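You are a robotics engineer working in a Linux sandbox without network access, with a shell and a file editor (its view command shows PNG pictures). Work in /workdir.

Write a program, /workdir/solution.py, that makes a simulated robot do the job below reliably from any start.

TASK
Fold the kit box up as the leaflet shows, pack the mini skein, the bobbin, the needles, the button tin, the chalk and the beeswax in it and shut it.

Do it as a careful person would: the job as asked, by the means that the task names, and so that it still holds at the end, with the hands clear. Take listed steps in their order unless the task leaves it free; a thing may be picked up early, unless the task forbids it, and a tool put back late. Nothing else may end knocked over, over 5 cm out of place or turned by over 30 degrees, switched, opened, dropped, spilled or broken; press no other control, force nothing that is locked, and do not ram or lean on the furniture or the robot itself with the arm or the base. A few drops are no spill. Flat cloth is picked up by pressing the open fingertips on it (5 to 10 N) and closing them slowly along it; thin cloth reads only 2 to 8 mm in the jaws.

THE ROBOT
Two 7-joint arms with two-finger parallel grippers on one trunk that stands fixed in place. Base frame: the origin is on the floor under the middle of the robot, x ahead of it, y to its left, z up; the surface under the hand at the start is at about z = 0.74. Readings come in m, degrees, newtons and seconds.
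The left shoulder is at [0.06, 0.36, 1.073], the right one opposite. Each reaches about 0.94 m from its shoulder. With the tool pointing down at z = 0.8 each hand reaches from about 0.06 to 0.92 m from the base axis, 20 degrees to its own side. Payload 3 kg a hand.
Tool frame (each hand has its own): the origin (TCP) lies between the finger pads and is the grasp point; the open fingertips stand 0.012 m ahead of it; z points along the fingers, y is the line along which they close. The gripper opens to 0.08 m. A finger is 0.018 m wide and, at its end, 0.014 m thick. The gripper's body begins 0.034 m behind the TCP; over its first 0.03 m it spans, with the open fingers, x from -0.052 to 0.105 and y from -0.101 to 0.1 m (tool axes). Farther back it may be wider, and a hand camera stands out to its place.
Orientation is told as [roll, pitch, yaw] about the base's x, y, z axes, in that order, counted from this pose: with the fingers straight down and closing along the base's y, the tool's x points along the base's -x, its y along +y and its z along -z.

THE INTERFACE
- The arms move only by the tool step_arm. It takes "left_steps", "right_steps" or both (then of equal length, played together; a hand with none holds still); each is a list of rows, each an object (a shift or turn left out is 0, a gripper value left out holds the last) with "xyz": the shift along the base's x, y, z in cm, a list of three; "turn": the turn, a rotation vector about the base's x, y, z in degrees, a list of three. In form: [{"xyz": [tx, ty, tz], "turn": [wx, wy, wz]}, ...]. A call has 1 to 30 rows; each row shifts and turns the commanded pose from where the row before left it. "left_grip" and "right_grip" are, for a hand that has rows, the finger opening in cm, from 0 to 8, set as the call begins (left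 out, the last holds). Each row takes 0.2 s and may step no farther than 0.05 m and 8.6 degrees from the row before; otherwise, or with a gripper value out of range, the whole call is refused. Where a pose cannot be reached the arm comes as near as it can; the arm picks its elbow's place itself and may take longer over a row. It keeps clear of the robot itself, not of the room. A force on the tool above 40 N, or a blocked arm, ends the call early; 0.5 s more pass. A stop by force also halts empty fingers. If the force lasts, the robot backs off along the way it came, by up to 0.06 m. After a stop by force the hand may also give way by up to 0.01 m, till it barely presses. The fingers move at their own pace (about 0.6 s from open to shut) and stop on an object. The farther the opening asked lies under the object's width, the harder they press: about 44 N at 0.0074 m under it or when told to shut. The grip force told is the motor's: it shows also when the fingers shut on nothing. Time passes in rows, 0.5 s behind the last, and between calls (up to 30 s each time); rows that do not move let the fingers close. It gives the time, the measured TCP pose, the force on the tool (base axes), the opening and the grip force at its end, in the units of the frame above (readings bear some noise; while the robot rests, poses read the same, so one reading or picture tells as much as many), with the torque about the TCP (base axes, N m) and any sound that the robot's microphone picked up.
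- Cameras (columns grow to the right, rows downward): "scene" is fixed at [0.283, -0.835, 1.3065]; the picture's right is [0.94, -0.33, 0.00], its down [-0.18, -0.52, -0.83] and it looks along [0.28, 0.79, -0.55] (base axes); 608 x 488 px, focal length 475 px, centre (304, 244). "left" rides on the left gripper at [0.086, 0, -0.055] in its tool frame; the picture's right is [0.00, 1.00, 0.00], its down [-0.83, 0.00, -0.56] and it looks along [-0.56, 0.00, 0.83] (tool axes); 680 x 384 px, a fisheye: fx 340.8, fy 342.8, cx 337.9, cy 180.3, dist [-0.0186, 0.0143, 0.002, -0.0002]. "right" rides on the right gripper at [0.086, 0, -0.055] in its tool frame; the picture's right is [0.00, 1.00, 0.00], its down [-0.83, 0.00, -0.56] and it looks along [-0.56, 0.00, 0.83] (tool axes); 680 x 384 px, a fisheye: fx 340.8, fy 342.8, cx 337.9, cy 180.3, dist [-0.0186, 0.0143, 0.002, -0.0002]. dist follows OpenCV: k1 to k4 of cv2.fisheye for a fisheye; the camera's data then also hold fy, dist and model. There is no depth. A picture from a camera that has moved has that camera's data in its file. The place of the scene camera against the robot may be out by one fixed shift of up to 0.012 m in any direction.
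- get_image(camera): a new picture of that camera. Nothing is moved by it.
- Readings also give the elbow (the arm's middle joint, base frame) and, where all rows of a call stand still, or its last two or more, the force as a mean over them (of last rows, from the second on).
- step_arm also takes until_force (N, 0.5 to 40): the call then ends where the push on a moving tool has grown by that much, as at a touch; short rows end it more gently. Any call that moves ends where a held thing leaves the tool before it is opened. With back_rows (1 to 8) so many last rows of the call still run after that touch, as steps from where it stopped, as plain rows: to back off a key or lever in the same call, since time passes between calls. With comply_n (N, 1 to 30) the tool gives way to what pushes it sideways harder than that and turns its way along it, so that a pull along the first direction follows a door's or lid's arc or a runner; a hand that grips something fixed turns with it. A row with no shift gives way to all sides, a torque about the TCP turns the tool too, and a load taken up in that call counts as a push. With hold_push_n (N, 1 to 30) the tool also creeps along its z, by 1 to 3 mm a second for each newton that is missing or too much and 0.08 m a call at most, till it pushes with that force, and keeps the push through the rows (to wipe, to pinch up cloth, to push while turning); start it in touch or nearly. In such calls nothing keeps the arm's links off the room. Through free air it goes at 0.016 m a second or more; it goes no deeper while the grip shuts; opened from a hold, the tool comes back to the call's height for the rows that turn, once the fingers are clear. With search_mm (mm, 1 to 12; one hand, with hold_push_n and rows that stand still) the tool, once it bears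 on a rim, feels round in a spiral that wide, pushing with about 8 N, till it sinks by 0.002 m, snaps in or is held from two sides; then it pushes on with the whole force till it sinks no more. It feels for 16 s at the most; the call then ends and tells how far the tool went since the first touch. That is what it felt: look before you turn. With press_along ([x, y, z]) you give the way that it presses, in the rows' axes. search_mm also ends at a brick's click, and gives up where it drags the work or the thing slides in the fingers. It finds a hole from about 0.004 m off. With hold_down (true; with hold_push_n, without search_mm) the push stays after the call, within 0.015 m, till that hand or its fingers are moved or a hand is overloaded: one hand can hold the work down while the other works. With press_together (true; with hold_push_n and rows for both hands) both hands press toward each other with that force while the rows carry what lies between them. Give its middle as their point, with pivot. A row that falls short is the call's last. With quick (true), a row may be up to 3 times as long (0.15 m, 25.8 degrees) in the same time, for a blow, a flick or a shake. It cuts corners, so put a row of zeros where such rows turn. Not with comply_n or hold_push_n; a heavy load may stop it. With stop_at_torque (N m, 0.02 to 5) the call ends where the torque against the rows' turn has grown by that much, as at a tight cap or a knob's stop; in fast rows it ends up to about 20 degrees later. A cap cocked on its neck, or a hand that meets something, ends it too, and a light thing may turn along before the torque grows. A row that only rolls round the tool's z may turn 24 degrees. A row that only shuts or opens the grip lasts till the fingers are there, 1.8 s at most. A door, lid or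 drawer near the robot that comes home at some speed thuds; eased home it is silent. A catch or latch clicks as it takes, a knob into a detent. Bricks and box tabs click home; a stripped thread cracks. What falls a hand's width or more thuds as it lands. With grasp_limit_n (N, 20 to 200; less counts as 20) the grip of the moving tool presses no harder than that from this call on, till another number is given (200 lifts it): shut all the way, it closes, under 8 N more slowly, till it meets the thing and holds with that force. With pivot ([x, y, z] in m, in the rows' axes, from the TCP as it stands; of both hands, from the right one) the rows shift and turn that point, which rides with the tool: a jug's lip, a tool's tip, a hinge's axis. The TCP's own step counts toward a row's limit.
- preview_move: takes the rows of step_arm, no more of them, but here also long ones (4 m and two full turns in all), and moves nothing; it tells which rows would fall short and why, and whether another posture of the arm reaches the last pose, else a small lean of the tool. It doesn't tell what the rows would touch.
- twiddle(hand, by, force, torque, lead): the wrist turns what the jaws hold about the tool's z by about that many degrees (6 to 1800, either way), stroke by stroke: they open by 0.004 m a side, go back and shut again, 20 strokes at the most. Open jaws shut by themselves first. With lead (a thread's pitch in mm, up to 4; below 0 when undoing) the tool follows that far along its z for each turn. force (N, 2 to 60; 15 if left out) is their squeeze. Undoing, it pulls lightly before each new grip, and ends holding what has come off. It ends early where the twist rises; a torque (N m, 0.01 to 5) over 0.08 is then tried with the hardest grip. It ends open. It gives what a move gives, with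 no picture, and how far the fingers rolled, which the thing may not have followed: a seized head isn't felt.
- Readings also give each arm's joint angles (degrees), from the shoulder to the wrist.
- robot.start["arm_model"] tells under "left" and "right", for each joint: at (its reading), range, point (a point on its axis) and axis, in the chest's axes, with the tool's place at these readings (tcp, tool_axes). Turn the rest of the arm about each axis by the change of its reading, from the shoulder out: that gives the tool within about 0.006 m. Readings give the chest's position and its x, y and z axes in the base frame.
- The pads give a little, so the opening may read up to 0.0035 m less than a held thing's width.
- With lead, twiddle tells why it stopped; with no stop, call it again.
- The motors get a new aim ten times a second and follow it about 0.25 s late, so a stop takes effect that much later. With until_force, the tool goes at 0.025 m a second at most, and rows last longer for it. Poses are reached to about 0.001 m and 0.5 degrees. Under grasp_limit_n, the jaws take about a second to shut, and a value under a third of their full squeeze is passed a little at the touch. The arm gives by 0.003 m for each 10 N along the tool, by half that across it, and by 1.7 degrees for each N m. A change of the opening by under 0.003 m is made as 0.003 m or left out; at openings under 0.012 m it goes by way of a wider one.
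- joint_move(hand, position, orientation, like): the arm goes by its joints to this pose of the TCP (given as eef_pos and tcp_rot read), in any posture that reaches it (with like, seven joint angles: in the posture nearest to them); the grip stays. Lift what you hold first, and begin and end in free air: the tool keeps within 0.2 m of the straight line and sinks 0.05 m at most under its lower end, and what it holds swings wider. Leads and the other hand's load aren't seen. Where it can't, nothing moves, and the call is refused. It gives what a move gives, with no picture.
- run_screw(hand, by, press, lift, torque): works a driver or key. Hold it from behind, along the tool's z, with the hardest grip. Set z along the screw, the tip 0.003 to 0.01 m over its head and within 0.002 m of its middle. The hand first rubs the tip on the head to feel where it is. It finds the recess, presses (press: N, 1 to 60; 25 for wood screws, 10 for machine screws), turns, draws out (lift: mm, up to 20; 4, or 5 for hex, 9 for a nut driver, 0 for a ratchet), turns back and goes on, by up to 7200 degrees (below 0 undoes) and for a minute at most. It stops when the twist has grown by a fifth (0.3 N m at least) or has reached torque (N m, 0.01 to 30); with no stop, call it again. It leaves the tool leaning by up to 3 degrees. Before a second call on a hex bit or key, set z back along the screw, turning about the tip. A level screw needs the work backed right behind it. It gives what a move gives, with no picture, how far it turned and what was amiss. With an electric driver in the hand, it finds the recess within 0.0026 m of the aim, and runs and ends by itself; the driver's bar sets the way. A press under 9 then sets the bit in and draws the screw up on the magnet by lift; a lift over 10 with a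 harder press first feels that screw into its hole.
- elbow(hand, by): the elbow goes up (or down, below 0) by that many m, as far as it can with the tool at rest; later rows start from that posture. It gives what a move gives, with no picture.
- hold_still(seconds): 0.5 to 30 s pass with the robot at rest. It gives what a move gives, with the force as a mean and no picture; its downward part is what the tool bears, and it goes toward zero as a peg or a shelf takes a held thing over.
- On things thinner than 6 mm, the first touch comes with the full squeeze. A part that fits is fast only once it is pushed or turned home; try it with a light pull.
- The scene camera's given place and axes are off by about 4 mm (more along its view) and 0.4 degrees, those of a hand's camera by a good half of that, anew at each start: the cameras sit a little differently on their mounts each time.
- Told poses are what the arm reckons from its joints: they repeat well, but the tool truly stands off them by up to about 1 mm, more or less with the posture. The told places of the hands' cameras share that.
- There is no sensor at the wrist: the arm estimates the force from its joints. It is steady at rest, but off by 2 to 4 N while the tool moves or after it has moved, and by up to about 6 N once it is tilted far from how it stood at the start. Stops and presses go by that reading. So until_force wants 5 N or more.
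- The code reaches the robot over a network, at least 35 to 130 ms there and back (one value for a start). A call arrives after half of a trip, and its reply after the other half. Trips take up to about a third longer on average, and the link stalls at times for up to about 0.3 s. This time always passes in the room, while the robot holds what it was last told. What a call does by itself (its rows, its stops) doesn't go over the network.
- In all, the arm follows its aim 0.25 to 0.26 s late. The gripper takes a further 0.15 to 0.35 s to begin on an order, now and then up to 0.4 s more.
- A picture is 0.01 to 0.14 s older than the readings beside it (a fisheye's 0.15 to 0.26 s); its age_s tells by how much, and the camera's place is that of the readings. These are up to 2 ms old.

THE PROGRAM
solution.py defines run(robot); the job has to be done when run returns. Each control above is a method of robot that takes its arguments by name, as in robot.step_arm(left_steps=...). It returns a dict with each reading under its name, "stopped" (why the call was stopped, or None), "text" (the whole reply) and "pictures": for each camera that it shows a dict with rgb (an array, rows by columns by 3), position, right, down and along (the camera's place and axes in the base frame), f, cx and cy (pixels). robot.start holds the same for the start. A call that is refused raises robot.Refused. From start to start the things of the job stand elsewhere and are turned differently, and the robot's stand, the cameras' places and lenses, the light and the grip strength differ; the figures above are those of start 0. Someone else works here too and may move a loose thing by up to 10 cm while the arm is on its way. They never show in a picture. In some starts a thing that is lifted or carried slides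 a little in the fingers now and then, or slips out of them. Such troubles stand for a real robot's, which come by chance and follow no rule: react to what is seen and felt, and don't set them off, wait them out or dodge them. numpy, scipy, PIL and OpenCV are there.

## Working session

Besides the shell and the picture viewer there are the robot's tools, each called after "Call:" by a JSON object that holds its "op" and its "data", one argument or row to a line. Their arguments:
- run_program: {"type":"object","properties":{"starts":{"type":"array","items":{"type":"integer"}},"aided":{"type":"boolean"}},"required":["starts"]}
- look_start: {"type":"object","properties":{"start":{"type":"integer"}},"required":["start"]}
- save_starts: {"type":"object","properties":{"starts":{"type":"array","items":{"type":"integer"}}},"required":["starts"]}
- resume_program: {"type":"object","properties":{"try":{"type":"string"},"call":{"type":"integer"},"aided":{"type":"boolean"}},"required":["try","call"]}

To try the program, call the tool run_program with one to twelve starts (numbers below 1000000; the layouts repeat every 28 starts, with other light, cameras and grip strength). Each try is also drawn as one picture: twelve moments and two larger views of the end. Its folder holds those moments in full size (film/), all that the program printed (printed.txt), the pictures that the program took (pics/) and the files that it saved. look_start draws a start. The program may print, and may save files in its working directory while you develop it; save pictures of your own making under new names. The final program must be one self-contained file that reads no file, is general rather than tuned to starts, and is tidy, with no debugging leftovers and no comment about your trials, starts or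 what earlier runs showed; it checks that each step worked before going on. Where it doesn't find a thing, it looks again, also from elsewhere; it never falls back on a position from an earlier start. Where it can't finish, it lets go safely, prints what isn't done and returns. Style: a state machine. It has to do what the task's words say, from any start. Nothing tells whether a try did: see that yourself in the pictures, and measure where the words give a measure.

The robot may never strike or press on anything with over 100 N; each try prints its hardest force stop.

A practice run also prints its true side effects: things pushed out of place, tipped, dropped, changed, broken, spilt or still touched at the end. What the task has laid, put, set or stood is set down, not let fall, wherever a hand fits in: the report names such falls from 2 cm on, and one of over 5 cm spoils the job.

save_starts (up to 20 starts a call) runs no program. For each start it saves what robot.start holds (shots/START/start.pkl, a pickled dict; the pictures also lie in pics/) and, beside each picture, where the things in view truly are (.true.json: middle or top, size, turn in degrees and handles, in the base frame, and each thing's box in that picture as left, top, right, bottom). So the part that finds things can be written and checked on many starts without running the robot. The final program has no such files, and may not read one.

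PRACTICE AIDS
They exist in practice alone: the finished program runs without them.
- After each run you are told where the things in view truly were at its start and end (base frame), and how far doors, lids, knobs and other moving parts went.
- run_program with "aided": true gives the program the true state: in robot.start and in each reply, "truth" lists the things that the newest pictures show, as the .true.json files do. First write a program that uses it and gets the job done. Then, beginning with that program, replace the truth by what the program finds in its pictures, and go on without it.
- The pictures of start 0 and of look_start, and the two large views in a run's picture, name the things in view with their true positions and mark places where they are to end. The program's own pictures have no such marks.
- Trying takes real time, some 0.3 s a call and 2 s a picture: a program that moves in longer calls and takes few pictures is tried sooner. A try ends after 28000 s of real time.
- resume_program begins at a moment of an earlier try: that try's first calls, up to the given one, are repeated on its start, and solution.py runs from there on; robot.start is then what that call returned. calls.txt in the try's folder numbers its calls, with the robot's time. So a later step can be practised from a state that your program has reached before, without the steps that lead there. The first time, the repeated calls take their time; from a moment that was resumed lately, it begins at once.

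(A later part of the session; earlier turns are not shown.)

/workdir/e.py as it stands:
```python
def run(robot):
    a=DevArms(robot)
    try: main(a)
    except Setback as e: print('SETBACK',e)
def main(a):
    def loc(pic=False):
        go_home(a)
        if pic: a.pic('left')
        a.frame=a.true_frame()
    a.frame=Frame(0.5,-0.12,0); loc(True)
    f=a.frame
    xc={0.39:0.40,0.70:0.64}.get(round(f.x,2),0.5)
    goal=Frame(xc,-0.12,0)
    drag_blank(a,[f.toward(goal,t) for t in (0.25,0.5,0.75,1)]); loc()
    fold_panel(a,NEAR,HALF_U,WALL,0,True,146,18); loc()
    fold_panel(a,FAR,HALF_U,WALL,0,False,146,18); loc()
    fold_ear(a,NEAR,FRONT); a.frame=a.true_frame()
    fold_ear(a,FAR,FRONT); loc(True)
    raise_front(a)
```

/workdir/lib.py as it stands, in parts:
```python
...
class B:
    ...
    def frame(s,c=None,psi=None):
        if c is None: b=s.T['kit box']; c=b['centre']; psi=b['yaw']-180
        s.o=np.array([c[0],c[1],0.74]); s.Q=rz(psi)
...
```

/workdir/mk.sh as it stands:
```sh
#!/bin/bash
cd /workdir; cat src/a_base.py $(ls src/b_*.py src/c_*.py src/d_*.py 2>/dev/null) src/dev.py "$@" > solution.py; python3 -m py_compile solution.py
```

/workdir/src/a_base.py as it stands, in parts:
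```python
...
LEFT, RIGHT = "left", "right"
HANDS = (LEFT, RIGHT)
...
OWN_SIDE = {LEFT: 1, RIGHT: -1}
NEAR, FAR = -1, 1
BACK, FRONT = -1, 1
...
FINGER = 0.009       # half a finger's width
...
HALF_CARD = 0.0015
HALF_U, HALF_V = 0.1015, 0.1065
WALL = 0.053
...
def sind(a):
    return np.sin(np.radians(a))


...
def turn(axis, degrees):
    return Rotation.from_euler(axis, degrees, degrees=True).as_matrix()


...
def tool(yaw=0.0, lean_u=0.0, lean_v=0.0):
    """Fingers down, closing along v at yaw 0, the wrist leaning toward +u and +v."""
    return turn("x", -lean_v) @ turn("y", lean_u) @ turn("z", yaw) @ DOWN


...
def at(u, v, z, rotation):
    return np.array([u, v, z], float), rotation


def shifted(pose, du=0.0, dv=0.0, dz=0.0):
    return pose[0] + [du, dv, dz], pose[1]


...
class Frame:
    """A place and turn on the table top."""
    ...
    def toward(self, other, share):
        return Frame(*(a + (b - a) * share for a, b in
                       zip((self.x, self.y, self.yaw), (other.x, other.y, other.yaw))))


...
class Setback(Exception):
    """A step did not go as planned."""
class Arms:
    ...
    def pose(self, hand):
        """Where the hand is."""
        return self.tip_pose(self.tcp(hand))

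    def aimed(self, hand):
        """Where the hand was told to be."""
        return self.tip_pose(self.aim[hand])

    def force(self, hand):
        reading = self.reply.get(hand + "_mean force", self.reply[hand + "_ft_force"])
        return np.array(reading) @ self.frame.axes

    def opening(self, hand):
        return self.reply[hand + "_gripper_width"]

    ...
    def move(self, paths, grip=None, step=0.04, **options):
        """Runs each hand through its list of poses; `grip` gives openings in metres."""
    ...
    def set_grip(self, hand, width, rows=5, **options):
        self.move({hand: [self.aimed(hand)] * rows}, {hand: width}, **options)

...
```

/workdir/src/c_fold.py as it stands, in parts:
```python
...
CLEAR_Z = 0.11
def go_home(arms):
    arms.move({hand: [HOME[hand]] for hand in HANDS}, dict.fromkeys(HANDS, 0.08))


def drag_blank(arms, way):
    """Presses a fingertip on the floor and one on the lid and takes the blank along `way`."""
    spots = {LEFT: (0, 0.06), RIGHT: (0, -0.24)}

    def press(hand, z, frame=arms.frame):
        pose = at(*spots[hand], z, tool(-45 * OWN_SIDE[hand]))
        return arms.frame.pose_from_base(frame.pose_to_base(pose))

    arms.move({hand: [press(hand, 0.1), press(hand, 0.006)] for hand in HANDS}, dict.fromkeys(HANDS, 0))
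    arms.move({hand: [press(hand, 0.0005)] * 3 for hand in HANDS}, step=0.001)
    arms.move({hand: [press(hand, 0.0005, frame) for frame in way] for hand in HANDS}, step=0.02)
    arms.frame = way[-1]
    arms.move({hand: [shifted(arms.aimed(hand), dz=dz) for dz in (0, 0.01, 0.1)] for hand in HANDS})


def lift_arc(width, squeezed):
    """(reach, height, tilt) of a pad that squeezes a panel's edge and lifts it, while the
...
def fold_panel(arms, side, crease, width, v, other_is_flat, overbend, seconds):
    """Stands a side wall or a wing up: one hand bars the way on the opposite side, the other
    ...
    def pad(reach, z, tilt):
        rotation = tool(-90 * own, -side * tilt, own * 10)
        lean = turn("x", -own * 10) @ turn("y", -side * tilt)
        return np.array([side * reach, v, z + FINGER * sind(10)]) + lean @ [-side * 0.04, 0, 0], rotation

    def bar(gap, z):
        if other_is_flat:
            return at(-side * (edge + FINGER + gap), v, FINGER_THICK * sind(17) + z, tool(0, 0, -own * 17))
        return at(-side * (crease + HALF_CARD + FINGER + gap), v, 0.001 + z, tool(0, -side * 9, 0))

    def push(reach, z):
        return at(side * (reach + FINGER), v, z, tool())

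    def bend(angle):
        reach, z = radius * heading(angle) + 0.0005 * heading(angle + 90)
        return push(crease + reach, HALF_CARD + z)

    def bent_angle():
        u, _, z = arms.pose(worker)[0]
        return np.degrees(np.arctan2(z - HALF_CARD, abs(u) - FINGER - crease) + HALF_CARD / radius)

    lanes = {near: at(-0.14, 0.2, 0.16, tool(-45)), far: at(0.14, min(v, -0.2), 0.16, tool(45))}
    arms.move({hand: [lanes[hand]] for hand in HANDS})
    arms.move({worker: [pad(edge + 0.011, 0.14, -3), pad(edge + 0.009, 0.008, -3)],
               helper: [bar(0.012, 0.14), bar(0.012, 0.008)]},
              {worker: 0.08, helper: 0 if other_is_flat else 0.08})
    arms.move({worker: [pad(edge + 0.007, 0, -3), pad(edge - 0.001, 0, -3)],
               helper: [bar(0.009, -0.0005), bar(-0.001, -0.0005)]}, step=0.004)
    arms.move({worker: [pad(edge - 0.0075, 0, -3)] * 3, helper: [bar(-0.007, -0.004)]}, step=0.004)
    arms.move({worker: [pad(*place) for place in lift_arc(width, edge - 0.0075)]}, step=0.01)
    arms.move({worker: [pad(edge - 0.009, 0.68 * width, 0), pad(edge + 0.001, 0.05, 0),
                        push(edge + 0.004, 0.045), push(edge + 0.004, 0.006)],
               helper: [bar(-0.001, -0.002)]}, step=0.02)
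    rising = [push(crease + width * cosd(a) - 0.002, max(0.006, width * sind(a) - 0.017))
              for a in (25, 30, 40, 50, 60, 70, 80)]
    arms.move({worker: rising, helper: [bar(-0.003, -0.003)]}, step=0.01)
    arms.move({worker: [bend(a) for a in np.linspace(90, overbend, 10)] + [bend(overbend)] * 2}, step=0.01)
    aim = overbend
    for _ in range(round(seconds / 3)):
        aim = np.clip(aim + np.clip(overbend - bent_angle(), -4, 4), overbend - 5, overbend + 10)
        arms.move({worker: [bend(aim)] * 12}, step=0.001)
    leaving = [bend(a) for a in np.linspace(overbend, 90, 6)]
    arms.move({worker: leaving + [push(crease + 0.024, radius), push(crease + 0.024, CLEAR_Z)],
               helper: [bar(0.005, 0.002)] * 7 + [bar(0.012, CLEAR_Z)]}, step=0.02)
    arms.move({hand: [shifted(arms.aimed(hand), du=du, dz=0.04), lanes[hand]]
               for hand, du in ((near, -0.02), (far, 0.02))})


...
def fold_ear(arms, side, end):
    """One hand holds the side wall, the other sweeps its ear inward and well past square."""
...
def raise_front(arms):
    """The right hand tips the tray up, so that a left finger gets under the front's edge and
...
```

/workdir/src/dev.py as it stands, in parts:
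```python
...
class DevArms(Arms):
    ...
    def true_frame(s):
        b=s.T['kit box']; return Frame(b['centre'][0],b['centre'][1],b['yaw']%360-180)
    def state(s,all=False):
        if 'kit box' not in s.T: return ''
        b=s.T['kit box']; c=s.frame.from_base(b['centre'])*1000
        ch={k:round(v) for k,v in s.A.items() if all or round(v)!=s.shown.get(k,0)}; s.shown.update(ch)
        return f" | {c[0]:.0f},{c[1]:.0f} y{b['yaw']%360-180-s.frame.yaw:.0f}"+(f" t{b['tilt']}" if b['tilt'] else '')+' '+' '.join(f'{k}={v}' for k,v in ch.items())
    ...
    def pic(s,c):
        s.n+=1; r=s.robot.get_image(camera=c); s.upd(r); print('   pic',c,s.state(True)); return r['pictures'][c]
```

Call:
{"op": "run_program", "data": {
  "starts": [5],
  "aided": true
}}

```text
start 5: the program ran to its end; ended at 68 s after 27 calls; force stops 1, the hardest at 40 N; side effects: none; picture: runs/062_start5/film.png
truly, at the start (base frame, m): kit box middle [0.52, -0.049, 0.741], turned -178.0 degrees; mini skein middle [0.419, 0.186, 0.75], turned 85.0 degrees; kit box inside top [0.52, -0.051, 0.743], turned -178.0 degrees; bobbin middle [0.54, 0.451, 0.75], turned 163.0 degrees; needles middle [0.577, 0.351, 0.748], turned 84.0 degrees; button tin middle [0.641, 0.221, 0.749], turned 156.0 degrees; chalk middle [0.461, 0.264, 0.748], turned 158.0 degrees; beeswax middle [0.628, 0.452, 0.748], turned 153.0 degrees; kit box front wall middle [0.516, 0.084, 0.741], turned to -0.0 degrees (shut 90.0, open 0.0); kit box wall top middle [0.516, 0.114, 0.741], turned to -0.0 degrees (shut 90.0, open 0.0); kit box inner wall middle [0.515, 0.143, 0.741], turned to 0.0 degrees (shut 90.0, open 0.0); kit box left front ear middle [0.644, 0.087, 0.741], turned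 to -0.0 degrees (shut 90.0, open 0.0); kit box left side middle [0.648, -0.046, 0.741], turned to 0.0 degrees (shut 90.0, open 0.0); kit box right front ear middle [0.389, 0.08, 0.741], turned to -0.0 degrees (shut 90.0, open 0.0); kit box right side middle [0.392, -0.053, 0.741], turned to 0.0 degrees (shut 90.0, open 0.0); kit box back wall middle [0.524, -0.182, 0.741], turned to -0.0 degrees (shut 90.0, open 0.0)
truly, at the end (base frame, m): kit box middle [0.52, -0.113, 0.742], turned -179.0 degrees; mini skein middle [0.419, 0.186, 0.75], turned 85.0 degrees; kit box inside top [0.52, -0.115, 0.743], turned -179.0 degrees; button tin middle [0.641, 0.221, 0.749], turned 156.0 degrees; chalk middle [0.461, 0.264, 0.748], turned 158.0 degrees; kit box left side middle [0.648, -0.112, 0.742], turned to -0.0 degrees (shut 90.0, open 0.0); kit box right side middle [0.417, -0.114, 0.768], turned to 86.6 degrees (shut 90.0, open 0.0); kit box left back ear middle [0.649, -0.244, 0.742], turned to 0.2 degrees (shut 90.0, open 0.0); kit box right front ear middle [0.41, 0.018, 0.768], turned to -10.2 degrees (shut 90.0, open 0.0); kit box right back ear middle [0.413, -0.246, 0.768], turned to -10.2 degrees (shut 90.0, open 0.0); kit box left front ear middle [0.647, 0.021, 0.742], turned to 0.1 degrees (shut 90.0, open 0.0); kit box back wall middle [0.521, -0.246, 0.742], turned to -0.0 degrees (shut 90.0, open 0.0); kit box front wall middle [0.519, 0.02, 0.742], turned to 0.0 degrees (shut 90.0, open 0.0); kit box wall top middle [0.518, 0.05, 0.742], turned to 0.0 degrees (shut 90.0, open 0.0); kit box inner wall middle [0.518, 0.079, 0.742], turned to 0.0 degrees (shut 90.0, open 0.0); kit box left lid wing middle [0.64, -0.377, 0.742], turned to 0.8 degrees (shut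 90.0, open 0.0)
truly, parts that move: kit box front wall turns from 90 (shut) to 0 (open) degrees: -0 at the start, -0 to 0.1 on the way, 0 at the end; kit box wall top turns from 90 (shut) to 0 (open) degrees: -0 at the start, -0 to -0 on the way, 0 at the end; kit box inner wall turns from 90 (shut) to 0 (open) degrees: 0 at the start, 0 to 0 on the way, 0 at the end; kit box left front ear turns from 90 (shut) to 0 (open) degrees: -0 at the start, -0 to 0.1 on the way, 0.1 at the end; kit box left side turns from 90 (shut) to 0 (open) degrees: 0 at the start, -0.5 to 0.1 on the way, -0 at the end; kit box right front ear turns from 90 (shut) to 0 (open) degrees: -0 at the start, -23.7 to 0.1 on the way, -10.2 at the end; kit box right side turns from 90 (shut) to 0 (open) degrees: 0 at the start, -0.5 to 146.2 on the way, 86.6 at the end; kit box back wall turns from 90 (shut) to 0 (open) degrees: -0 at the start, -0.1 to -0 on the way, -0 at the end
#1 go_home L -1,200,200 F-1,-1,1 R 0,-201,201 F0,-1,0 | 20,71 y2 
   pic left  | 20,71 y2 FW=0 WT=0 IW=0 LFE=0 LS=0 RFE=0 RS=0 BW=0 LID=0 RW=0 FL=0
#3 drag_blank L -1,59,6 F-0,-1,3 R 0,-240,6 F0,-1,1 | 0,0 y0 
#4 drag_blank L -0,61,3 F-2,-0,8 R 0,-240,3 F-2,-1,6 | 0,0 y0 
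#5 drag_blank L -20,-10,3 F-0,4,10 R -31,-311,3 F1,-1,5 | -17,-62 y-1 
#6 drag_blank L -0,60,101 F-1,-1,1 R 0,-240,101 F0,-1,-0 | 5,7 y1 
#7 go_home L -1,200,200 F-1,-0,1 R 1,-201,200 F1,-1,0 | 5,7 y1 
#8 fold_panel L -141,201,159 F-1,-2,2 R 140,-200,160 F-1,-1,0 | 0,0 y0 
#9 fold_panel L -124,1,11 F-1,-2,4 R 175,-0,12 F1,-1,0 | 0,0 y0 
#10 fold_panel L -114,0,3 F-3,-1,2 R 163,-1,4 F2,-1,1 | 0,0 y0 
#11 fold_panel L -114,0,2 F-16,-0,7 R 162,-2,4 F15,-1,2 | 0,0 y0 
#12 fold_panel L -92,-1,40 F-11,-4,8 | -0,-1 y0 RS=57
#13 fold_panel L -167,0,6 F-1,-1,3 R 162,-1,4 F-3,-0,4 | -1,0 y0 RS=26
#14 fold_panel L -119,1,36 F-6,-1,5 R 162,-1,4 F4,-1,3 | 0,0 y0 RS=82
#15 fold_panel L -80,-0,28 F-12,1,14 | 0,0 y0 RFE=-6 RS=140 RBE=-6
#16 fold_panel L -77,-0,25 F-11,2,14 | 0,0 y0 RFE=-20 RS=145 RBE=-21
#17 fold_panel L -77,-0,25 F-9,0,12 | 0,0 y0 RFE=-23 RS=146 RBE=-24
#18 fold_panel L -77,-0,25 F-7,-1,10 | 0,0 y0 RFE=-24
#19 fold_panel L -77,0,25 F-7,-2,8 | 0,0 y0 RFE=-23
#20 fold_panel L -77,0,25 F-6,-0,8 | 0,0 y0 RS=145
#21 fold_panel L -77,0,25 F-6,-0,8 | 0,0 y0 
#22 fold_panel L -134,2,110 F-1,-1,1 R 175,-1,114 F1,-1,0 | 15,-0 y0 RFE=-10 RS=87 RBE=-10
#23 fold_panel L -141,202,160 F-0,-2,2 R 139,-200,161 F1,-1,1 | 15,-0 y0 LW=1
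#24 go_home L 0,202,200 F-1,-2,2 R -0,-200,201 F-0,-2,0 | 15,-0 y0 
#25 fold_panel L -141,202,160 F-1,-3,2 R 139,-201,161 F1,-2,0 | 0,0 y0 
#26 fold_panel R 123,-1,12 F1,-1,-1 L -124,1,9 F2,-2,2 | 0,0 y0 
#27 fold_panel R 117,-1,4 F0,-1,0 L -117,1,1 F-1,-1,2 STOP stopped in row 6 (left hand): the force on the tool passed its limit at 40 N (th | 0,0 y0 
SETBACK stopped in row 6 (left hand): the force on the tool passed its limit at 40 N (the readings are from after the stop); the commanded pose is now the measured one
```

```bash
cd /workdir && python3 - <<'E'
p='src/c_fold.py'; s=open(p).read()
old=s[s.index("    arms.move({worker: [pad(edge + 0.011, 0.14, -3)"):s.index("    arms.move({worker: [pad(*place)")]
new='''    arms.move({worker: [pad(edge + 0.011, 0.14, -3), pad(edge + 0.008, 0.02, -3), pad(edge + 0.008, 0.004, -3)],
               helper: [bar(0.012, 0.14), bar(0.008, 0.02), bar(0.008, 0.004)]},
              {worker: 0.08, helper: 0 if other_is_flat else 0.08})
    arms.move({worker: [pad(edge + 0.008, 0, -3)], helper: [bar(0.008, -0.0005)]}, step=0.0007)
    arms.move({worker: [pad(edge - 0.001, 0, -3)] + [pad(edge - 0.0075, 0, -3)] * 3,
               helper: [bar(-0.001, -0.0005), bar(-0.007, -0.004)]}, step=0.002)
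'''
s=s.replace(old,new)
old=s[s.index("    leaving = [bend(a)"):s.index("    arms.move({hand: [shifted(arms.aimed(hand), du=du")]
new='''    leaving = [bend(a) for a in np.linspace(overbend, 90, 6)]
    arms.move({worker: leaving + [push(crease + 0.024, radius)], helper: [bar(-0.001, -0.001)]}, step=0.01)
    arms.move({worker: [push(crease + 0.024, radius), push(crease + 0.024, CLEAR_Z)],
               helper: [bar(0.012, 0.006), bar(0.012, CLEAR_Z)]})
'''
s=s.replace(old,new)
open(p,'w').write(s)
E
./mk.sh e.py
```

```text
(no output)
```

Call:
{"op": "run_program", "data": {
  "starts": [5],
  "aided": true
}}

```text
start 5: the program ran to its end; ended at 10 s after 5 calls; force stops 1, the hardest at 40 N; side effects: kit is still touched; picture: runs/063_start5/film.png
truly, at the start (base frame, m): kit box middle [0.52, -0.049, 0.741], turned -178.0 degrees; mini skein middle [0.419, 0.186, 0.75], turned 85.0 degrees; kit box inside top [0.52, -0.051, 0.743], turned -178.0 degrees; bobbin middle [0.54, 0.451, 0.75], turned 163.0 degrees; needles middle [0.577, 0.351, 0.748], turned 84.0 degrees; button tin middle [0.641, 0.221, 0.749], turned 156.0 degrees; chalk middle [0.461, 0.264, 0.748], turned 158.0 degrees; beeswax middle [0.628, 0.452, 0.748], turned 153.0 degrees; kit box front wall middle [0.516, 0.084, 0.741], turned to -0.0 degrees (shut 90.0, open 0.0); kit box wall top middle [0.516, 0.114, 0.741], turned to -0.0 degrees (shut 90.0, open 0.0); kit box inner wall middle [0.515, 0.143, 0.741], turned to 0.0 degrees (shut 90.0, open 0.0); kit box left front ear middle [0.644, 0.087, 0.741], turned to -0.0 degrees (shut 90.0, open 0.0); kit box left side middle [0.648, -0.046, 0.741], turned to 0.0 degrees (shut 90.0, open 0.0);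 kit box right front ear middle [0.389, 0.08, 0.741], turned to -0.0 degrees (shut 90.0, open 0.0); kit box right side middle [0.392, -0.053, 0.741], turned to 0.0 degrees (shut 90.0, open 0.0); kit box back wall middle [0.524, -0.182, 0.741], turned to -0.0 degrees (shut 90.0, open 0.0)
truly, at the end (base frame, m): kit box middle [0.513, -0.084, 0.741], turned -179.0 degrees; mini skein middle [0.419, 0.186, 0.75], turned 85.0 degrees; kit box inside top [0.513, -0.086, 0.743], turned -179.0 degrees; button tin middle [0.641, 0.221, 0.749], turned 156.0 degrees; chalk middle [0.461, 0.264, 0.748], turned 158.0 degrees; kit box lid middle [0.518, -0.345, 0.741], turned to -0.0 degrees (shut 90.0, open 0.0); kit box front wall middle [0.51, 0.049, 0.742], turned to 0.0 degrees (shut 90.0, open 0.0); kit box wall top middle [0.509, 0.079, 0.742], turned to -0.0 degrees (shut 90.0, open 0.0); kit box back wall middle [0.515, -0.217, 0.741], turned to 0.0 degrees (shut 90.0, open 0.0); kit box right lid wing middle [0.4, -0.351, 0.742], turned to 0.1 degrees (shut 90.0, open 0.0); kit box left lid wing middle [0.636, -0.347, 0.742], turned to 0.2 degrees (shut 90.0, open 0.0); kit box inner wall middle [0.509, 0.108, 0.742], turned to -0.0 degrees (shut 90.0, open 0.0); kit box right side middle [0.384, -0.087, 0.742], turned to 0.1 degrees (shut 90.0, open 0.0); kit box lid flap middle [0.52, -0.469, 0.741], turned to 0.1 degrees (shut 90.0, open 0.0); kit box left side middle [0.641, -0.082, 0.742], turned to 0.1 degrees (shut 90.0, open 0.0); kit box right front ear middle [0.382, 0.046, 0.742], turned to 0.1 degrees (shut 90.0, open 0.0)
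truly, parts that move: kit box front wall turns from 90 (shut) to 0 (open) degrees: -0 at the start, -0 to -0 on the way, 0 at the end; kit box wall top turns from 90 (shut) to 0 (open) degrees: -0 at the start, -0 to -0 on the way, -0 at the end; kit box inner wall turns from 90 (shut) to 0 (open) degrees: 0 at the start, 0 to 0 on the way, -0 at the end; kit box left front ear turns from 90 (shut) to 0 (open) degrees: -0 at the start, -0 to -0 on the way, -0 at the end; kit box left side turns from 90 (shut) to 0 (open) degrees: 0 at the start, 0 to 0.1 on the way, 0.1 at the end; kit box right front ear turns from 90 (shut) to 0 (open) degrees: -0 at the start, -0 to 0.1 on the way, 0.1 at the end; kit box right side turns from 90 (shut) to 0 (open) degrees: 0 at the start, 0 to 0.1 on the way, 0.1 at the end; kit box back wall turns from 90 (shut) to 0 (open) degrees: -0 at the start, -0 to -0 on the way, 0 at the end
#1 go_home L -1,200,199 F-2,-1,2 R 0,-201,201 F1,-1,0 | 20,71 y2 
   pic left  | 20,71 y2 FW=0 WT=0 IW=0 LFE=0 LS=0 RFE=0 RS=0 BW=0 LID=0 RW=0 FL=0
#3 drag_blank L -0,60,6 F-2,-1,3 R 0,-241,6 F0,-1,-0 | 0,0 y0 
#4 drag_blank L -0,60,3 F-2,-0,7 R 0,-240,3 F-1,-1,5 | 0,0 y0 
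#5 drag_blank L -11,22,3 F-3,-1,4 w10.1 R -18,-279,3 F0,-1,0 STOP stopped in row 4 (left hand): the force on the tool passed its limit at 40 N (th | -8,-35 y-1 
SETBACK stopped in row 4 (left hand): the force on the tool passed its limit at 40 N (the readings are from after the stop); the commanded pose is now the measured one
```

```bash
cd /workdir && python3 - <<'E'
p='src/c_fold.py'; s=open(p).read()
s=s.replace('''    arms.move({hand: [press(hand, 0.0005)] * 3 for hand in HANDS}, step=0.001)
    arms.move({hand: [press(hand, 0.0005, frame) for frame in way] for hand in HANDS}, step=0.02)''','''    arms.move({hand: [press(hand, 0.001)] * 3 for hand in HANDS}, step=0.001)
    arms.move({hand: [press(hand, 0.001, frame) for frame in way] for hand in HANDS}, step=0.01)''')
s=s.replace('''def drag_blank(''','''def lane(hand):
    """Where a hand waits while the left one works on the near side and the right on the far."""
    own = OWN_SIDE[hand]
    return at(-0.14 * own, 0.2 * own, 0.16, tool(-45 * own))


def back_off(arms):
    """Lets go, rises straight up and goes home."""
    for hand in HANDS:
        if 0.001 < arms.opening(hand) < 0.02:
            arms.set_grip(hand, 0.04)
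    poses = {hand: arms.pose(hand) for hand in HANDS}
    poses = {hand: shifted(pose, dz=max(0, 0.15 - pose[0][2])) for hand, pose in poses.items()}
    arms.move({hand: [pose] for hand, pose in poses.items()}, step=0.02)
    if poses[LEFT][0][1] - poses[RIGHT][0][1] < 0.12:
        arms.move({hand: [lane(hand)] for hand in HANDS})
    go_home(arms)


def drag_blank(''')
s=s.replace('''    lanes = {near: at(-0.14, 0.2, 0.16, tool(-45)), far: at(0.14, min(v, -0.2), 0.16, tool(45))}
    arms.move({hand: [lanes[hand]] for hand in HANDS})''','''    arms.move({hand: [lane(hand)] for hand in HANDS})''')
s=s.replace("lanes[hand]]","lane(hand)]")
open(p,'w').write(s)
E
cat >> src/dev.py <<'E'
def loc(a,pic=False):
    go_home(a)
    if pic: a.pic('left'); a.pic('right')
    a.frame=a.true_frame()
def retry(a,f,n=3):
    for k in range(n):
        try: return f()
        except Setback as e:
            print('SETBACK',str(e)[:60]); back_off(a); a.frame=a.true_frame()
    raise Setback('gave up')
def run(robot):
    a=DevArms(robot)
    try: main(a)
    except Setback as e: print('END SETBACK',e)
    print('END',a.state(True))
E
cat > e.py <<'E'
def main(a):
    a.frame=Frame(0.5,-0.12,0); loc(a,True)
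    xc={0.39:0.40,0.70:0.64}.get(round(a.frame.x,2),0.5)
    goal=Frame(xc,-0.12,0)
    retry(a,lambda:drag_blank(a,[a.frame.toward(goal,t) for t in (0.25,0.5,0.75,1)])); loc(a)
    retry(a,lambda:fold_panel(a,NEAR,HALF_U,WALL,0,True,146,18)); loc(a)
    retry(a,lambda:fold_panel(a,FAR,HALF_U,WALL,0,False,146,18)); loc(a)
    fold_ear(a,NEAR,FRONT); a.frame=a.true_frame()
    fold_ear(a,FAR,FRONT); loc(a,True)
    raise_front(a)
E
./mk.sh e.py
```

```text
(no output)
```

Call:
{"op": "run_program", "data": {
  "starts": [5],
  "aided": true
}}

```text
start 5: the program ran to its end; ended at 82 s after 32 calls; force stops 1, the hardest at 40 N; side effects: none; picture: runs/064_start5/film.png
truly, at the start (base frame, m): kit box middle [0.52, -0.049, 0.741], turned -178.0 degrees; mini skein middle [0.419, 0.186, 0.75], turned 85.0 degrees; kit box inside top [0.52, -0.051, 0.743], turned -178.0 degrees; bobbin middle [0.54, 0.451, 0.75], turned 163.0 degrees; needles middle [0.577, 0.351, 0.748], turned 84.0 degrees; button tin middle [0.641, 0.221, 0.749], turned 156.0 degrees; chalk middle [0.461, 0.264, 0.748], turned 158.0 degrees; beeswax middle [0.628, 0.452, 0.748], turned 153.0 degrees; kit box front wall middle [0.516, 0.084, 0.741], turned to -0.0 degrees (shut 90.0, open 0.0); kit box wall top middle [0.516, 0.114, 0.741], turned to -0.0 degrees (shut 90.0, open 0.0); kit box inner wall middle [0.515, 0.143, 0.741], turned to 0.0 degrees (shut 90.0, open 0.0); kit box left front ear middle [0.644, 0.087, 0.741], turned to -0.0 degrees (shut 90.0, open 0.0); kit box left side middle [0.648, -0.046, 0.741], turned to 0.0 degrees (shut 90.0, open 0.0); kit box right front ear middle [0.389, 0.08, 0.741], turned to -0.0 degrees (shut 90.0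, open 0.0); kit box right side middle [0.392, -0.053, 0.741], turned to 0.0 degrees (shut 90.0, open 0.0); kit box back wall middle [0.524, -0.182, 0.741], turned to -0.0 degrees (shut 90.0, open 0.0)
truly, at the end (base frame, m): kit box middle [0.512, -0.116, 0.741], turned -179.0 degrees; mini skein middle [0.419, 0.186, 0.75], turned 85.0 degrees; kit box inside top [0.512, -0.117, 0.743], turned -179.0 degrees; bobbin middle [0.54, 0.451, 0.75], turned 163.0 degrees; needles middle [0.577, 0.351, 0.748], turned 84.0 degrees; button tin middle [0.641, 0.221, 0.749], turned 156.0 degrees; chalk middle [0.461, 0.264, 0.748], turned 158.0 degrees; beeswax middle [0.628, 0.452, 0.748], turned 153.0 degrees; kit box right side middle [0.409, -0.117, 0.768], turned to 86.4 degrees (shut 90.0, open 0.0); kit box left side middle [0.64, -0.114, 0.747], turned to 11.3 degrees (shut 90.0, open 0.0); kit box right back ear middle [0.405, -0.249, 0.768], turned to -9.7 degrees (shut 90.0, open 0.0); kit box right front ear middle [0.403, 0.015, 0.768], turned to -9.6 degrees (shut 90.0, open 0.0); kit box left front ear middle [0.638, 0.018, 0.747], turned to -0.0 degrees (shut 90.0, open 0.0); kit box left back ear middle [0.641, -0.247, 0.747], turned to 0.0 degrees (shut 90.0, open 0.0); kit box front wall middle [0.511, 0.018, 0.742], turned to 0.0 degrees (shut 90.0, open 0.0); kit box back wall middle [0.514, -0.249, 0.741], turned to -0.0 degrees (shut 90.0, open 0.0)
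truly, parts that move: kit box front wall turns from 90 (shut) to 0 (open) degrees: -0 at the start, -0 to -0 on the way, 0 at the end; kit box wall top turns from 90 (shut) to 0 (open) degrees: -0 at the start, -0 to -0 on the way, 0 at the end; kit box inner wall turns from 90 (shut) to 0 (open) degrees: 0 at the start, 0 to 0 on the way, 0 at the end; kit box left front ear turns from 90 (shut) to 0 (open) degrees: -0 at the start, -0 to -0 on the way, -0 at the end; kit box left side turns from 90 (shut) to 0 (open) degrees: 0 at the start, 0 to 11.3 on the way, 11.3 at the end; kit box right front ear turns from 90 (shut) to 0 (open) degrees: -0 at the start, -22.8 to -0 on the way, -9.6 at the end; kit box right side turns from 90 (shut) to 0 (open) degrees: 0 at the start, 0 to 145.9 on the way, 86.4 at the end; kit box back wall turns from 90 (shut) to 0 (open) degrees: -0 at the start, -0 to -0 on the way, -0 at the end
FE=0 RS=0 BW=0 LID=0 RW=0 FL=0
   pic right  | 20,71 y2 FW=0 WT=0 IW=0 LFE=0 LS=0 RFE=0 RS=0 BW=0 LID=0 RW=0 FL=0
#4 drag_blank L -0,60,6 F-1,-1,2 R 0,-241,6 F0,-1,0 | 0,0 y0 
#5 drag_blank L -1,60,3 F-3,-1,8 R 0,-241,3 F-2,-2,5 | 0,0 y0 
#6 drag_blank L -21,-10,3 F0,2,9 R -30,-310,3 F1,0,6 | -18,-63 y-1 
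#7 drag_blank L 0,60,101 F-1,-2,2 R 1,-241,101 F0,-3,-0 | 4,7 y1 
#8 go_home L -0,200,199 F-1,-1,2 R 1,-201,201 F0,-1,1 | 4,7 y1 
#9 fold_panel L -140,200,159 F-1,-2,2 R 141,-200,160 F0,-1,-0 | 0,0 y0 
#10 fold_panel L -123,0,7 F-1,-2,2 R 172,-1,9 F0,-2,0 | 0,0 y0 
#11 fold_panel L -123,0,2 F-0,-2,3 R 172,-0,4 F1,-0,-1 | 0,0 y0 
#12 fold_panel L -113,-1,2 F-15,-0,6 R 162,-1,4 F12,-1,3 | 1,-1 y0 
#13 fold_panel L -91,-1,39 F-12,0,9 | 1,-1 y-1 RS=55
#14 fold_panel L -167,0,5 F-0,-2,3 R 163,-0,4 F-0,-1,3 | -0,-1 y0 RS=24
#15 fold_panel L -119,-0,36 F-6,-3,4 R 163,-0,4 F6,-1,4 | -0,-1 y0 RS=81
#16 fold_panel L -80,-1,28 F-12,1,14 | 1,-2 y0 RFE=-6 RS=140 RBE=-6
#17 fold_panel L -78,-1,25 F-11,1,13 | 1,-2 y0 RFE=-19 RS=145 RBE=-20
#18 fold_panel L -77,-1,24 F-9,-1,11 | 1,-2 y0 RFE=-22 RS=146 RBE=-23
#19 fold_panel L -77,-1,25 F-8,-0,9 | 1,-2 y0 RFE=-23
#20 fold_panel L -78,-1,25 F-5,-2,9 | 1,-2 y0 RFE=-22 RS=145
#21 fold_panel L -78,-1,25 F-5,-2,7 | 1,-2 y0 RFE=-21 RS=144 RBE=-21
#22 fold_panel L -78,-1,25 F-6,-1,8 | 1,-2 y0 RFE=-20 RS=145
#23 fold_panel L -134,0,40 F0,-2,1 R 163,-1,4 F4,-2,2 | -0,-1 y0 RFE=-10 RS=86 RBE=-10
#24 fold_panel L -135,1,109 F-0,-1,2 R 175,0,115 F0,-0,1 | -0,-1 y0 
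#25 fold_panel L -140,201,160 F-1,-4,2 R 141,-200,161 F1,-1,-0 | -0,-1 y0 LW=1
#26 go_home L -0,201,200 F-0,-1,3 R 0,-200,200 F-2,-1,-1 | -0,-1 y0 
#27 fold_panel L -140,201,159 F0,-3,2 R 140,-200,161 F-0,-1,1 | 0,0 y0 
#28 fold_panel R 123,-0,9 F-0,-0,1 L -120,0,5 F0,-0,1 | 0,0 y0 
#29 fold_panel R 123,-0,4 F-1,-0,2 L -120,0,0 F-1,-1,4 | 0,0 y0 
#30 fold_panel R 113,-1,6 F15,-1,-1 L -111,-2,1 F-16,-1,12 | -0,-2 y0 LS=1 RS=92
#31 fold_panel R 93,0,37 F0,-1,0 STOP stopped in row 17 (left hand): the force on the tool passed its limit at 40 N (t | 8,-2 y0 LS=11 RS=88
SETBACK stopped in row 17 (left hand): the force on the tool passed 
#32 back_off L -108,-1,127 F-1,-1,1 R 93,1,136 F1,-2,-1 [left hand out of reach, approached as far as the arm can: row 7 (row 7: the arm would meet the other arm; short by 0.003 m and 0.0 degrees)] | 8,-2 y0 RS=86
END SETBACK the left hand fell short
END  | 8,-2 y0 FW=0 WT=0 IW=0 LFE=0 LS=11 RFE=-10 RS=86 BW=0 LID=0 RW=0 FL=0 LW=1 LBE=0 RBE=-10
```

```bash
cd /workdir && python3 - <<'E'
p='src/c_fold.py'; s=open(p).read()
old=s[s.index("    arms.move({worker: [pad(edge - 0.001, 0, -3)]"):s.index("    arms.move({worker: [pad(edge - 0.009")]
new='''    # The squeeze makes the far arm give upward and the near one downward.
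    sink = {near: -0.0005, far: -0.003}
    arms.move({worker: [pad(edge - 0.001, -0.0005, -3)] + [pad(edge - 0.0075, sink[worker], -3)] * 3,
               helper: [bar(-0.001, -0.0005), bar(-0.007, sink[helper] - 0.001)]}, step=0.002)
    arms.move({worker: [pad(reach, z + sink[worker] / 2, tilt) for reach, z, tilt in lift_arc(width, edge - 0.0075)]},
              step=0.01)
'''
s=s.replace(old,new)
s=s.replace("helper: [bar(-0.001, -0.002)]}, step=0.02)","helper: [bar(-0.001, -0.001)]}, step=0.02)")
s=s.replace("helper: [bar(-0.003, -0.003)]}","helper: [bar(-0.003, sink[helper] / 2 - 0.001)]}")
old=s[s.index("    poses = {hand: arms.pose(hand) for hand in HANDS}"):s.index("def drag_blank")]
new='''    poses = {hand: arms.pose(hand) for hand in HANDS}
    apart = poses[LEFT][0][:2] - poses[RIGHT][0][:2]
    apart *= 0.04 / np.linalg.norm(apart)
    arms.move({hand: [shifted(pose, *apart * OWN_SIDE[hand] * share, max(0, z - pose[0][2]))
                      for share, z in ((0.3, 0.06), (1, 0.15))] for hand, pose in poses.items()}, step=0.02)
    if poses[LEFT][0][1] - poses[RIGHT][0][1] < 0.1:
        arms.move({hand: [lane(hand)] for hand in HANDS})
    go_home(arms)


'''
s=s.replace(old,new)
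open(p,'w').write(s)
E
cat > e.py <<'E'
def main(a):
    a.frame=a.true_frame()
    retry(a,lambda:fold_panel(a,FAR,HALF_U,WALL,0,False,147,18)); loc(a)
    fold_ear(a,NEAR,FRONT); a.frame=a.true_frame()
    fold_ear(a,FAR,FRONT); loc(a,True)
    raise_front(a)
E
./mk.sh e.py; sed -n 24,28p runs/064_start5/calls.txt
```

```text
24 61.6 s step_arm
25 63.9 s step_arm
26 65.9 s step_arm
27 67.9 s step_arm
28 70.7 s step_arm
```

Call:
{"op": "resume_program", "data": {
  "try": "064_start5",
  "call": 26,
  "aided": true
}}

```text
start 5: the program ran to its end; ended at 141 s after 28 calls; force stops 0; side effects: none; picture: runs/065_start5/film.png
truly, at the start (base frame, m): kit box middle [0.52, -0.049, 0.741], turned -178.0 degrees; mini skein middle [0.419, 0.186, 0.75], turned 85.0 degrees; kit box inside top [0.52, -0.051, 0.743], turned -178.0 degrees; bobbin middle [0.54, 0.451, 0.75], turned 163.0 degrees; needles middle [0.577, 0.351, 0.748], turned 84.0 degrees; button tin middle [0.641, 0.221, 0.749], turned 156.0 degrees; chalk middle [0.461, 0.264, 0.748], turned 158.0 degrees; beeswax middle [0.628, 0.452, 0.748], turned 153.0 degrees; kit box front wall middle [0.516, 0.084, 0.741], turned to -0.0 degrees (shut 90.0, open 0.0); kit box wall top middle [0.516, 0.114, 0.741], turned to -0.0 degrees (shut 90.0, open 0.0); kit box inner wall middle [0.515, 0.143, 0.741], turned to 0.0 degrees (shut 90.0, open 0.0); kit box left front ear middle [0.644, 0.087, 0.741], turned to -0.0 degrees (shut 90.0, open 0.0); kit box left side middle [0.648, -0.046, 0.741], turned to 0.0 degrees (shut 90.0, open 0.0); kit box right front ear middle [0.389, 0.08, 0.741], turned to -0.0 degrees (shut 90.0, open 0.0); kit box right side middle [0.392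, -0.053, 0.741], turned to 0.0 degrees (shut 90.0, open 0.0); kit box back wall middle [0.524, -0.182, 0.741], turned to -0.0 degrees (shut 90.0, open 0.0)
truly, at the end (base frame, m): kit box middle [0.511, -0.119, 0.742], turned -179.0 degrees; mini skein middle [0.419, 0.186, 0.75], turned 85.0 degrees; kit box inside top [0.511, -0.121, 0.743], turned -179.0 degrees; bobbin middle [0.54, 0.451, 0.75], turned 163.0 degrees; needles middle [0.577, 0.351, 0.748], turned 84.0 degrees; button tin middle [0.641, 0.221, 0.749], turned 156.0 degrees; chalk middle [0.461, 0.264, 0.748], turned 158.0 degrees; beeswax middle [0.628, 0.452, 0.748], turned 153.0 degrees; kit box left front ear middle [0.637, 0.015, 0.746], turned to -0.1 degrees (shut 90.0, open 0.0); kit box left back ear middle [0.64, -0.25, 0.746], turned to 0.0 degrees (shut 90.0, open 0.0); kit box left side middle [0.639, -0.118, 0.746], turned to 9.6 degrees (shut 90.0, open 0.0); kit box back wall middle [0.513, -0.253, 0.742], turned to -0.2 degrees (shut 90.0, open 0.0); kit box front wall middle [0.509, 0.014, 0.742], turned to 0.1 degrees (shut 90.0, open 0.0); kit box wall top middle [0.509, 0.044, 0.742], turned to -0.0 degrees (shut 90.0, open 0.0); kit box inner wall middle [0.508, 0.073, 0.742], turned to -0.0 degrees (shut 90.0, open 0.0); kit box left lid wing middle [0.633, -0.383, 0.742], turned to 0.8 degrees (shut 90.0, open 0.0)
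truly, parts that move: kit box front wall turns from 90 (shut) to 0 (open) degrees: -0 at the start, -0 to 0.1 on the way, 0.1 at the end; kit box wall top turns from 90 (shut) to 0 (open) degrees: -0 at the start, -0 to -0 on the way, -0 at the end; kit box inner wall turns from 90 (shut) to 0 (open) degrees: 0 at the start, 0 to 0 on the way, -0 at the end; kit box left front ear turns from 90 (shut) to 0 (open) degrees: -0 at the start, -0.1 to -0 on the way, -0.1 at the end; kit box left side turns from 90 (shut) to 0 (open) degrees: 0 at the start, 0 to 11.8 on the way, 9.6 at the end; kit box right front ear turns from 90 (shut) to 0 (open) degrees: -0 at the start, -22.8 to 161.8 on the way, 93.5 at the end; kit box right side turns from 90 (shut) to 0 (open) degrees: 0 at the start, 0 to 145.9 on the way, 86.6 at the end; kit box back wall turns from 90 (shut) to 0 (open) degrees: -0 at the start, -0.2 to -0 on the way, -0.2 at the end
#1 fold_panel L -140,201,160 F0,-3,1 R 140,-199,161 F-1,-2,1 | 0,0 y0 RFE=-10 RBE=-10 LW=1
#2 fold_panel R 123,1,8 F-0,-0,0 L -121,-0,6 F0,-1,3 | 0,0 y0 RS=86
#3 fold_panel R 123,1,4 F-1,-1,1 L -120,0,1 F-2,-1,3 | 0,0 y0 
#4 fold_panel R 114,-0,4 F13,-1,1 L -111,-1,1 F-15,-1,5 | -0,-1 y0 RS=92
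#5 fold_panel R 88,2,38 F0,-2,-0 | 10,-2 y-1 LS=12 RS=90
#6 fold_panel R 168,0,8 F0,-1,1 L -111,-1,1 F1,-2,7 | 9,-2 y-1 LS=5 RS=86
#7 fold_panel R 118,1,36 F1,-2,0 L -110,-1,1 F-2,-3,7 | 5,-5 y0 LS=10 RS=88
#8 fold_panel R 76,1,24 F1,-1,1 | 5,-5 y0 RS=87
#9 fold_panel R 76,0,25 F1,-2,-0 | 5,-5 y0 
#10 fold_panel R 76,0,26 F0,-2,-0 | 5,-5 y0 
#11 fold_panel R 76,0,25 F0,-1,0 | 5,-5 y0 
#12 fold_panel R 76,0,25 F0,-1,0 | 5,-5 y0 
#13 fold_panel R 77,-0,26 F-0,-1,0 | 5,-5 y0 
#14 fold_panel R 76,0,26 F1,-1,-1 | 5,-5 y0 
#15 fold_panel R 135,-0,42 F-1,-0,0 L -110,-1,1 F2,-3,6 | 6,-5 y0 RS=86
#16 fold_panel R 135,-0,111 F-0,-1,-0 L -125,-0,112 F-0,-2,2 | 6,-5 y0 
#17 fold_panel L -141,199,160 F-1,-3,1 R 140,-200,161 F-0,-1,0 | 6,-5 y0 
#18 go_home L 0,199,201 F-1,-3,2 R 0,-201,202 F-0,-1,0 | 6,-5 y0 RW=1
#19 fold_ear L -6,204,201 F-1,-3,2 | 0,0 y0 
#20 take_wall R -104,-65,26 F-0,-0,0 w40.0 L -144,137,25 F-2,-1,2 | 0,0 y0 
#21 take_wall R -102,-65,26 F-0,-1,1 w2.5 | 0,0 y0 RS=90
#22 fold_ear L -70,79,25 F0,-2,3 | 1,-0 y0 RFE=162
#23 fold_ear L -69,79,25 F0,-2,3 R -101,-65,26 F-1,-1,-0 w2.8 | 1,-0 y0 
#24 fold_ear L -71,130,110 F-1,-1,2 | 1,-1 y0 RFE=94
#25 leave_wall R -102,-66,111 F1,-1,-0 w39.5 | 1,-0 y0 RS=87
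#26 fold_ear L -72,129,110 F-1,-3,2 | 0,0 y0 
#27 take_wall R 104,-66,26 F0,-0,-0 w39.5 L 143,138,25 F-3,-2,1 | 0,0 y0 
#28 take_wall R 102,-66,26 F1,-0,-1 | 0,0 y0 
END SETBACK the side wall is not in the jaws
END  | 0,0 y0 IW=0 WT=0 LID=0 BW=0 FW=0 RFE=94 RBE=-10 LW=1 LBE=0 LS=10 RS=87 LFE=0 RW=1
```

```bash
cd /workdir; cat runs/065_start5/calls.txt | sed -n 27,34p; ls runs/065_start5/film; cat runs/041_start5/printed.txt | head -8; cat runs/040_start5/printed.txt | head -8;  grep -h "squeeze\|lift" runs/01[7-9]_start5/printed.txt runs/020_start5/printed.txt | cut -c1-200; nproc
```

```text
27 67.7 s step_arm
28 70.6 s step_arm
29 72.6 s step_arm
30 75.5 s step_arm
31 79.6 s step_arm
32 83.4 s step_arm
33 85.7 s step_arm
34 88.9 s step_arm
00_0s.png
01_12s.png
02_29s.png
03_42s.png
04_55s.png
05_66s.png
06_73s.png
07_86s.png
08_98s.png
09_111s.png
10_129s.png
11_141s.png
#1 above L -119.7,-259.2,10.3 F-1,-3,4 w80.1 R 109.6,-260.4,11.6 F-0,-2,0 w79.5 || 0,0,1 y-177 t0 RS=90 LBE=90 RBE=92 LW=1 RW=91 FL=46
#2  L -107.3,-259.4,1.3 F-0,-2,3 w80.1 R 101.5,-260.9,4.5 F3,-2,3 w79.8 || 0,0,1 y-177 t0 RS=90 LBE=90 RBE=92 LW=1 RW=91 FL=46
#3 squeeze L -108.2,-261.2,0.5 F-14.5,0.7,10.6 w80.1 R 99.9,-261.6,5.9 F14.6,-3.2,0.0 w80.1 || -2,-2,2 y-177 t0 RS=90 LBE=90 RBE=92 LW=1 RW=91 FL=46
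#4 lift L -112.1,-262.1,0.4 F-15,-3,4 w80.1 R 84.4,-261.3,37.0 F13,-3,2 w80.1 || -6,-3,6 y-177 t3 RS=90 LBE=90 RBE=92 LW=40 RW=98 FL=45
#5 release L -107.3,-259.5,0.6 F-2,-4,6 w79.8 R 154.8,-260.2,5.8 F-0,-1,-0 w79.5 || 1,-1,1 y-177 t0 RS=90 LBE=90 RBE=92 LW=25 RW=91 FL=45
#6 up L -107.4,-259.6,0.5 F-6,-1,9 w80.1 R 112.9,-260.1,29.3 F5,-3,4 w79.5 || 0,0,2 y-177 t0 RS=90 LBE=90 RBE=92 LW=82 RW=91 FL=45
#7 over L -107.4,-259.6,0.5 F-6.5,-1.0,8.8 w80.1 R 75.1,-259.9,13.9 F3.6,-4.0,4.1 w79.5 || 0,0,2 y-177 t0 RS=90 LBE=90 RBE=92 LW=161 RW=91 FL=45
#8 wait L -107.4,-259.6,0.5 F-6.5,-1.0,8.8 w80.1 R 75.0,-259.9,13.7 F4.1,-4.0,3.5 w79.5 || 0,0,2 y-177 t0 RS=90 LBE=90 RBE=92 LW=161 RW=91 FL=45
#1  L -0.4,103.2,119.8 F0,-2,2 w40.3 R 100.3,-299.8,199.6 F-0,-2,0 w79.8 || -0,0,1 y-178 t0 LS=90 RS=90 RFE=90 FW=90 WT=75 IW=104 LW=1 FL=46
#2  L -99.4,-99.2,150.5 F-1,-2,3 w40.3 || -0,0,1 y-178 t0 RS=90 LBE=90 RBE=92 BW=2 LW=1 RW=1 FL=46
#3 above L -109.9,-260.3,11.5 F-1,-3,2 w80.1 R 162.6,-260.0,12.5 F-0,-1,0 || -0,0,1 y-178 t0 RS=90 LBE=90 RBE=92 BW=2 LW=1 RW=1 FL=46
#4  L -101.8,-259.6,3.7 F-5,-2,3 w80.1 R 150.1,-259.7,4.1 F3,-1,-1 || -1,0,2 y-178 t0 RS=90 LBE=90 RBE=92 LW=1 RW=1 FL=46
#5 squeeze L -101.8,-260.3,3.2 F-18.1,0.8,5.5 w80.1 R 149.7,-260.2,4.0 F16.2,-0.9,1.7 || -2,-1,2 y-178 t0 RS=90 LBE=90 RBE=92 LW=1 RW=2 FL=46
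#6 lift L -82.0,-261.5,34.5 F-11,-1,7 w80.1 R 149.1,-260.9,4.1 F13,-3,5 || -3,-1,2 y-178 t0 RS=90 LBE=90 RBE=92 LW=2 RW=60 FL=46
#7 release L -154.5,-259.5,6.0 F0,-2,2 w80.1 R 149.1,-260.8,4.0 F-3,-2,6 || -0,0,1 y-178 t0 RS=90 LBE=90 RBE=92 BW=1 LW=1 RW=27 FL=46
#8 up L -112.6,-260.0,28.5 F-7,-4,6 w80.1 R 149.4,-260.8,4.0 F3,-2,6 || -1,0,2 y-178 t0 RS=90 LBE=90 RBE=92 LW=2 RW=84 FL=46
#3 squeeze L 162.9,3.4,3.8 e6.9,3.4,3.7 F14.1,-1.6,3.8 R -113.4,-0.7,3.0 e-6.8,-0.3,-0.9 F-16.2,-2.5,3.6 w80.1 || 1,1,1 y-178 t0 
#4 lift L 162.6,3.2,3.7 e6.6,3.2,3.6 F13,1,3 R -90.5,0.8,41.1 e-3.7,0.2,1.3 F-11,-2,7 w80.1 || 0,1,1 y-178 t0 RS=58
#14 squeeze L 116.2,1.0,4.0 e0.0,0.0,0.0 F-1,0,3 w80.1 R -118.8,0.6,4.2 e0.0,0.0,0.0 F-2,-2,2 w80.1 STOP in row 2 (right hand): the force on the tool passed  || -1,0,2 y-178 t0 LS=1 RS=80 RFE=-1 RBE=-
#15 lift L 112.2,1.2,6.5 e0.0,0.0,0.0 F-1,-1,2 w80.1 R -112.3,0.4,3.9 e0.0,0.0,0.0 F-0,-1,1 w80.1 STOP in row 4 (right hand): the force on the tool passed  || 4,-1,2 y-178 t0 RS=80 RFE=-1 RBE=-1
#4 squeeze L 113.1,2.2,6.2 e6.5,1.9,2.3 F16.2,-0.8,1.5 w80.1 R -110.3,0.2,6.4 e-5.3,0.2,-0.6 F-16.6,-1.6,1.3 w80.1 || -1,0,2 y-178 t1 LS=2 RS=110 RFE=-1 RBE=-1
#5 lift L 90.0,-0.1,42.4 e3.1,0.5,2.6 F6,-1,5 w80.1 R -108.1,-0.2,7.6 e-3.1,-0.2,0.6 F-10,-0,2 w80.1 || -0,-1,1 y-178 t0 LS=59 RS=118 RFE=-1 RBE=-1
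2
```

```bash
cd /workdir && cat > e.py <<'E'
def main(a):
    a.frame=a.true_frame(); arms=a
    side,crease,width,v=FAR,HALF_U,WALL,0
    worker,helper=RIGHT,LEFT; own=-1; edge=crease+width
    def pad(reach, z, tilt):
        rotation = tool(-90 * own, -side * tilt, own * 10)
        lean = turn("x", -own * 10) @ turn("y", -side * tilt)
        return np.array([side * reach, v, z + FINGER * sind(10)]) + lean @ [-side * 0.04, 0, 0], rotation
    def bar(gap, z): return at(-side * (crease + HALF_CARD + FINGER + gap), v, 0.001 + z, tool(0, -side * 9, 0))
    arms.move({worker: [pad(edge - 0.001, -0.0005, -3)] + [pad(edge - 0.012, -0.004, -3)] * 3,
               helper: [bar(-0.001, -0.0005), bar(-0.012, -0.0015)]}, step=0.002)
    W=[pad(reach, z -0.003, tilt) for reach, z, tilt in lift_arc(width, edge - 0.012)]
    for i in range(0,len(W),2):
        arms.move({worker:W[i:i+2]},step=0.01); print('     ',a.T['kit box left side']['centre'],a.A['LS'],a.force(LEFT),a.pose(LEFT)[0])
        if i==4: a.pic('right'); a.pic('scene')
E
./mk.sh e.py
```

```text
(no output)
```

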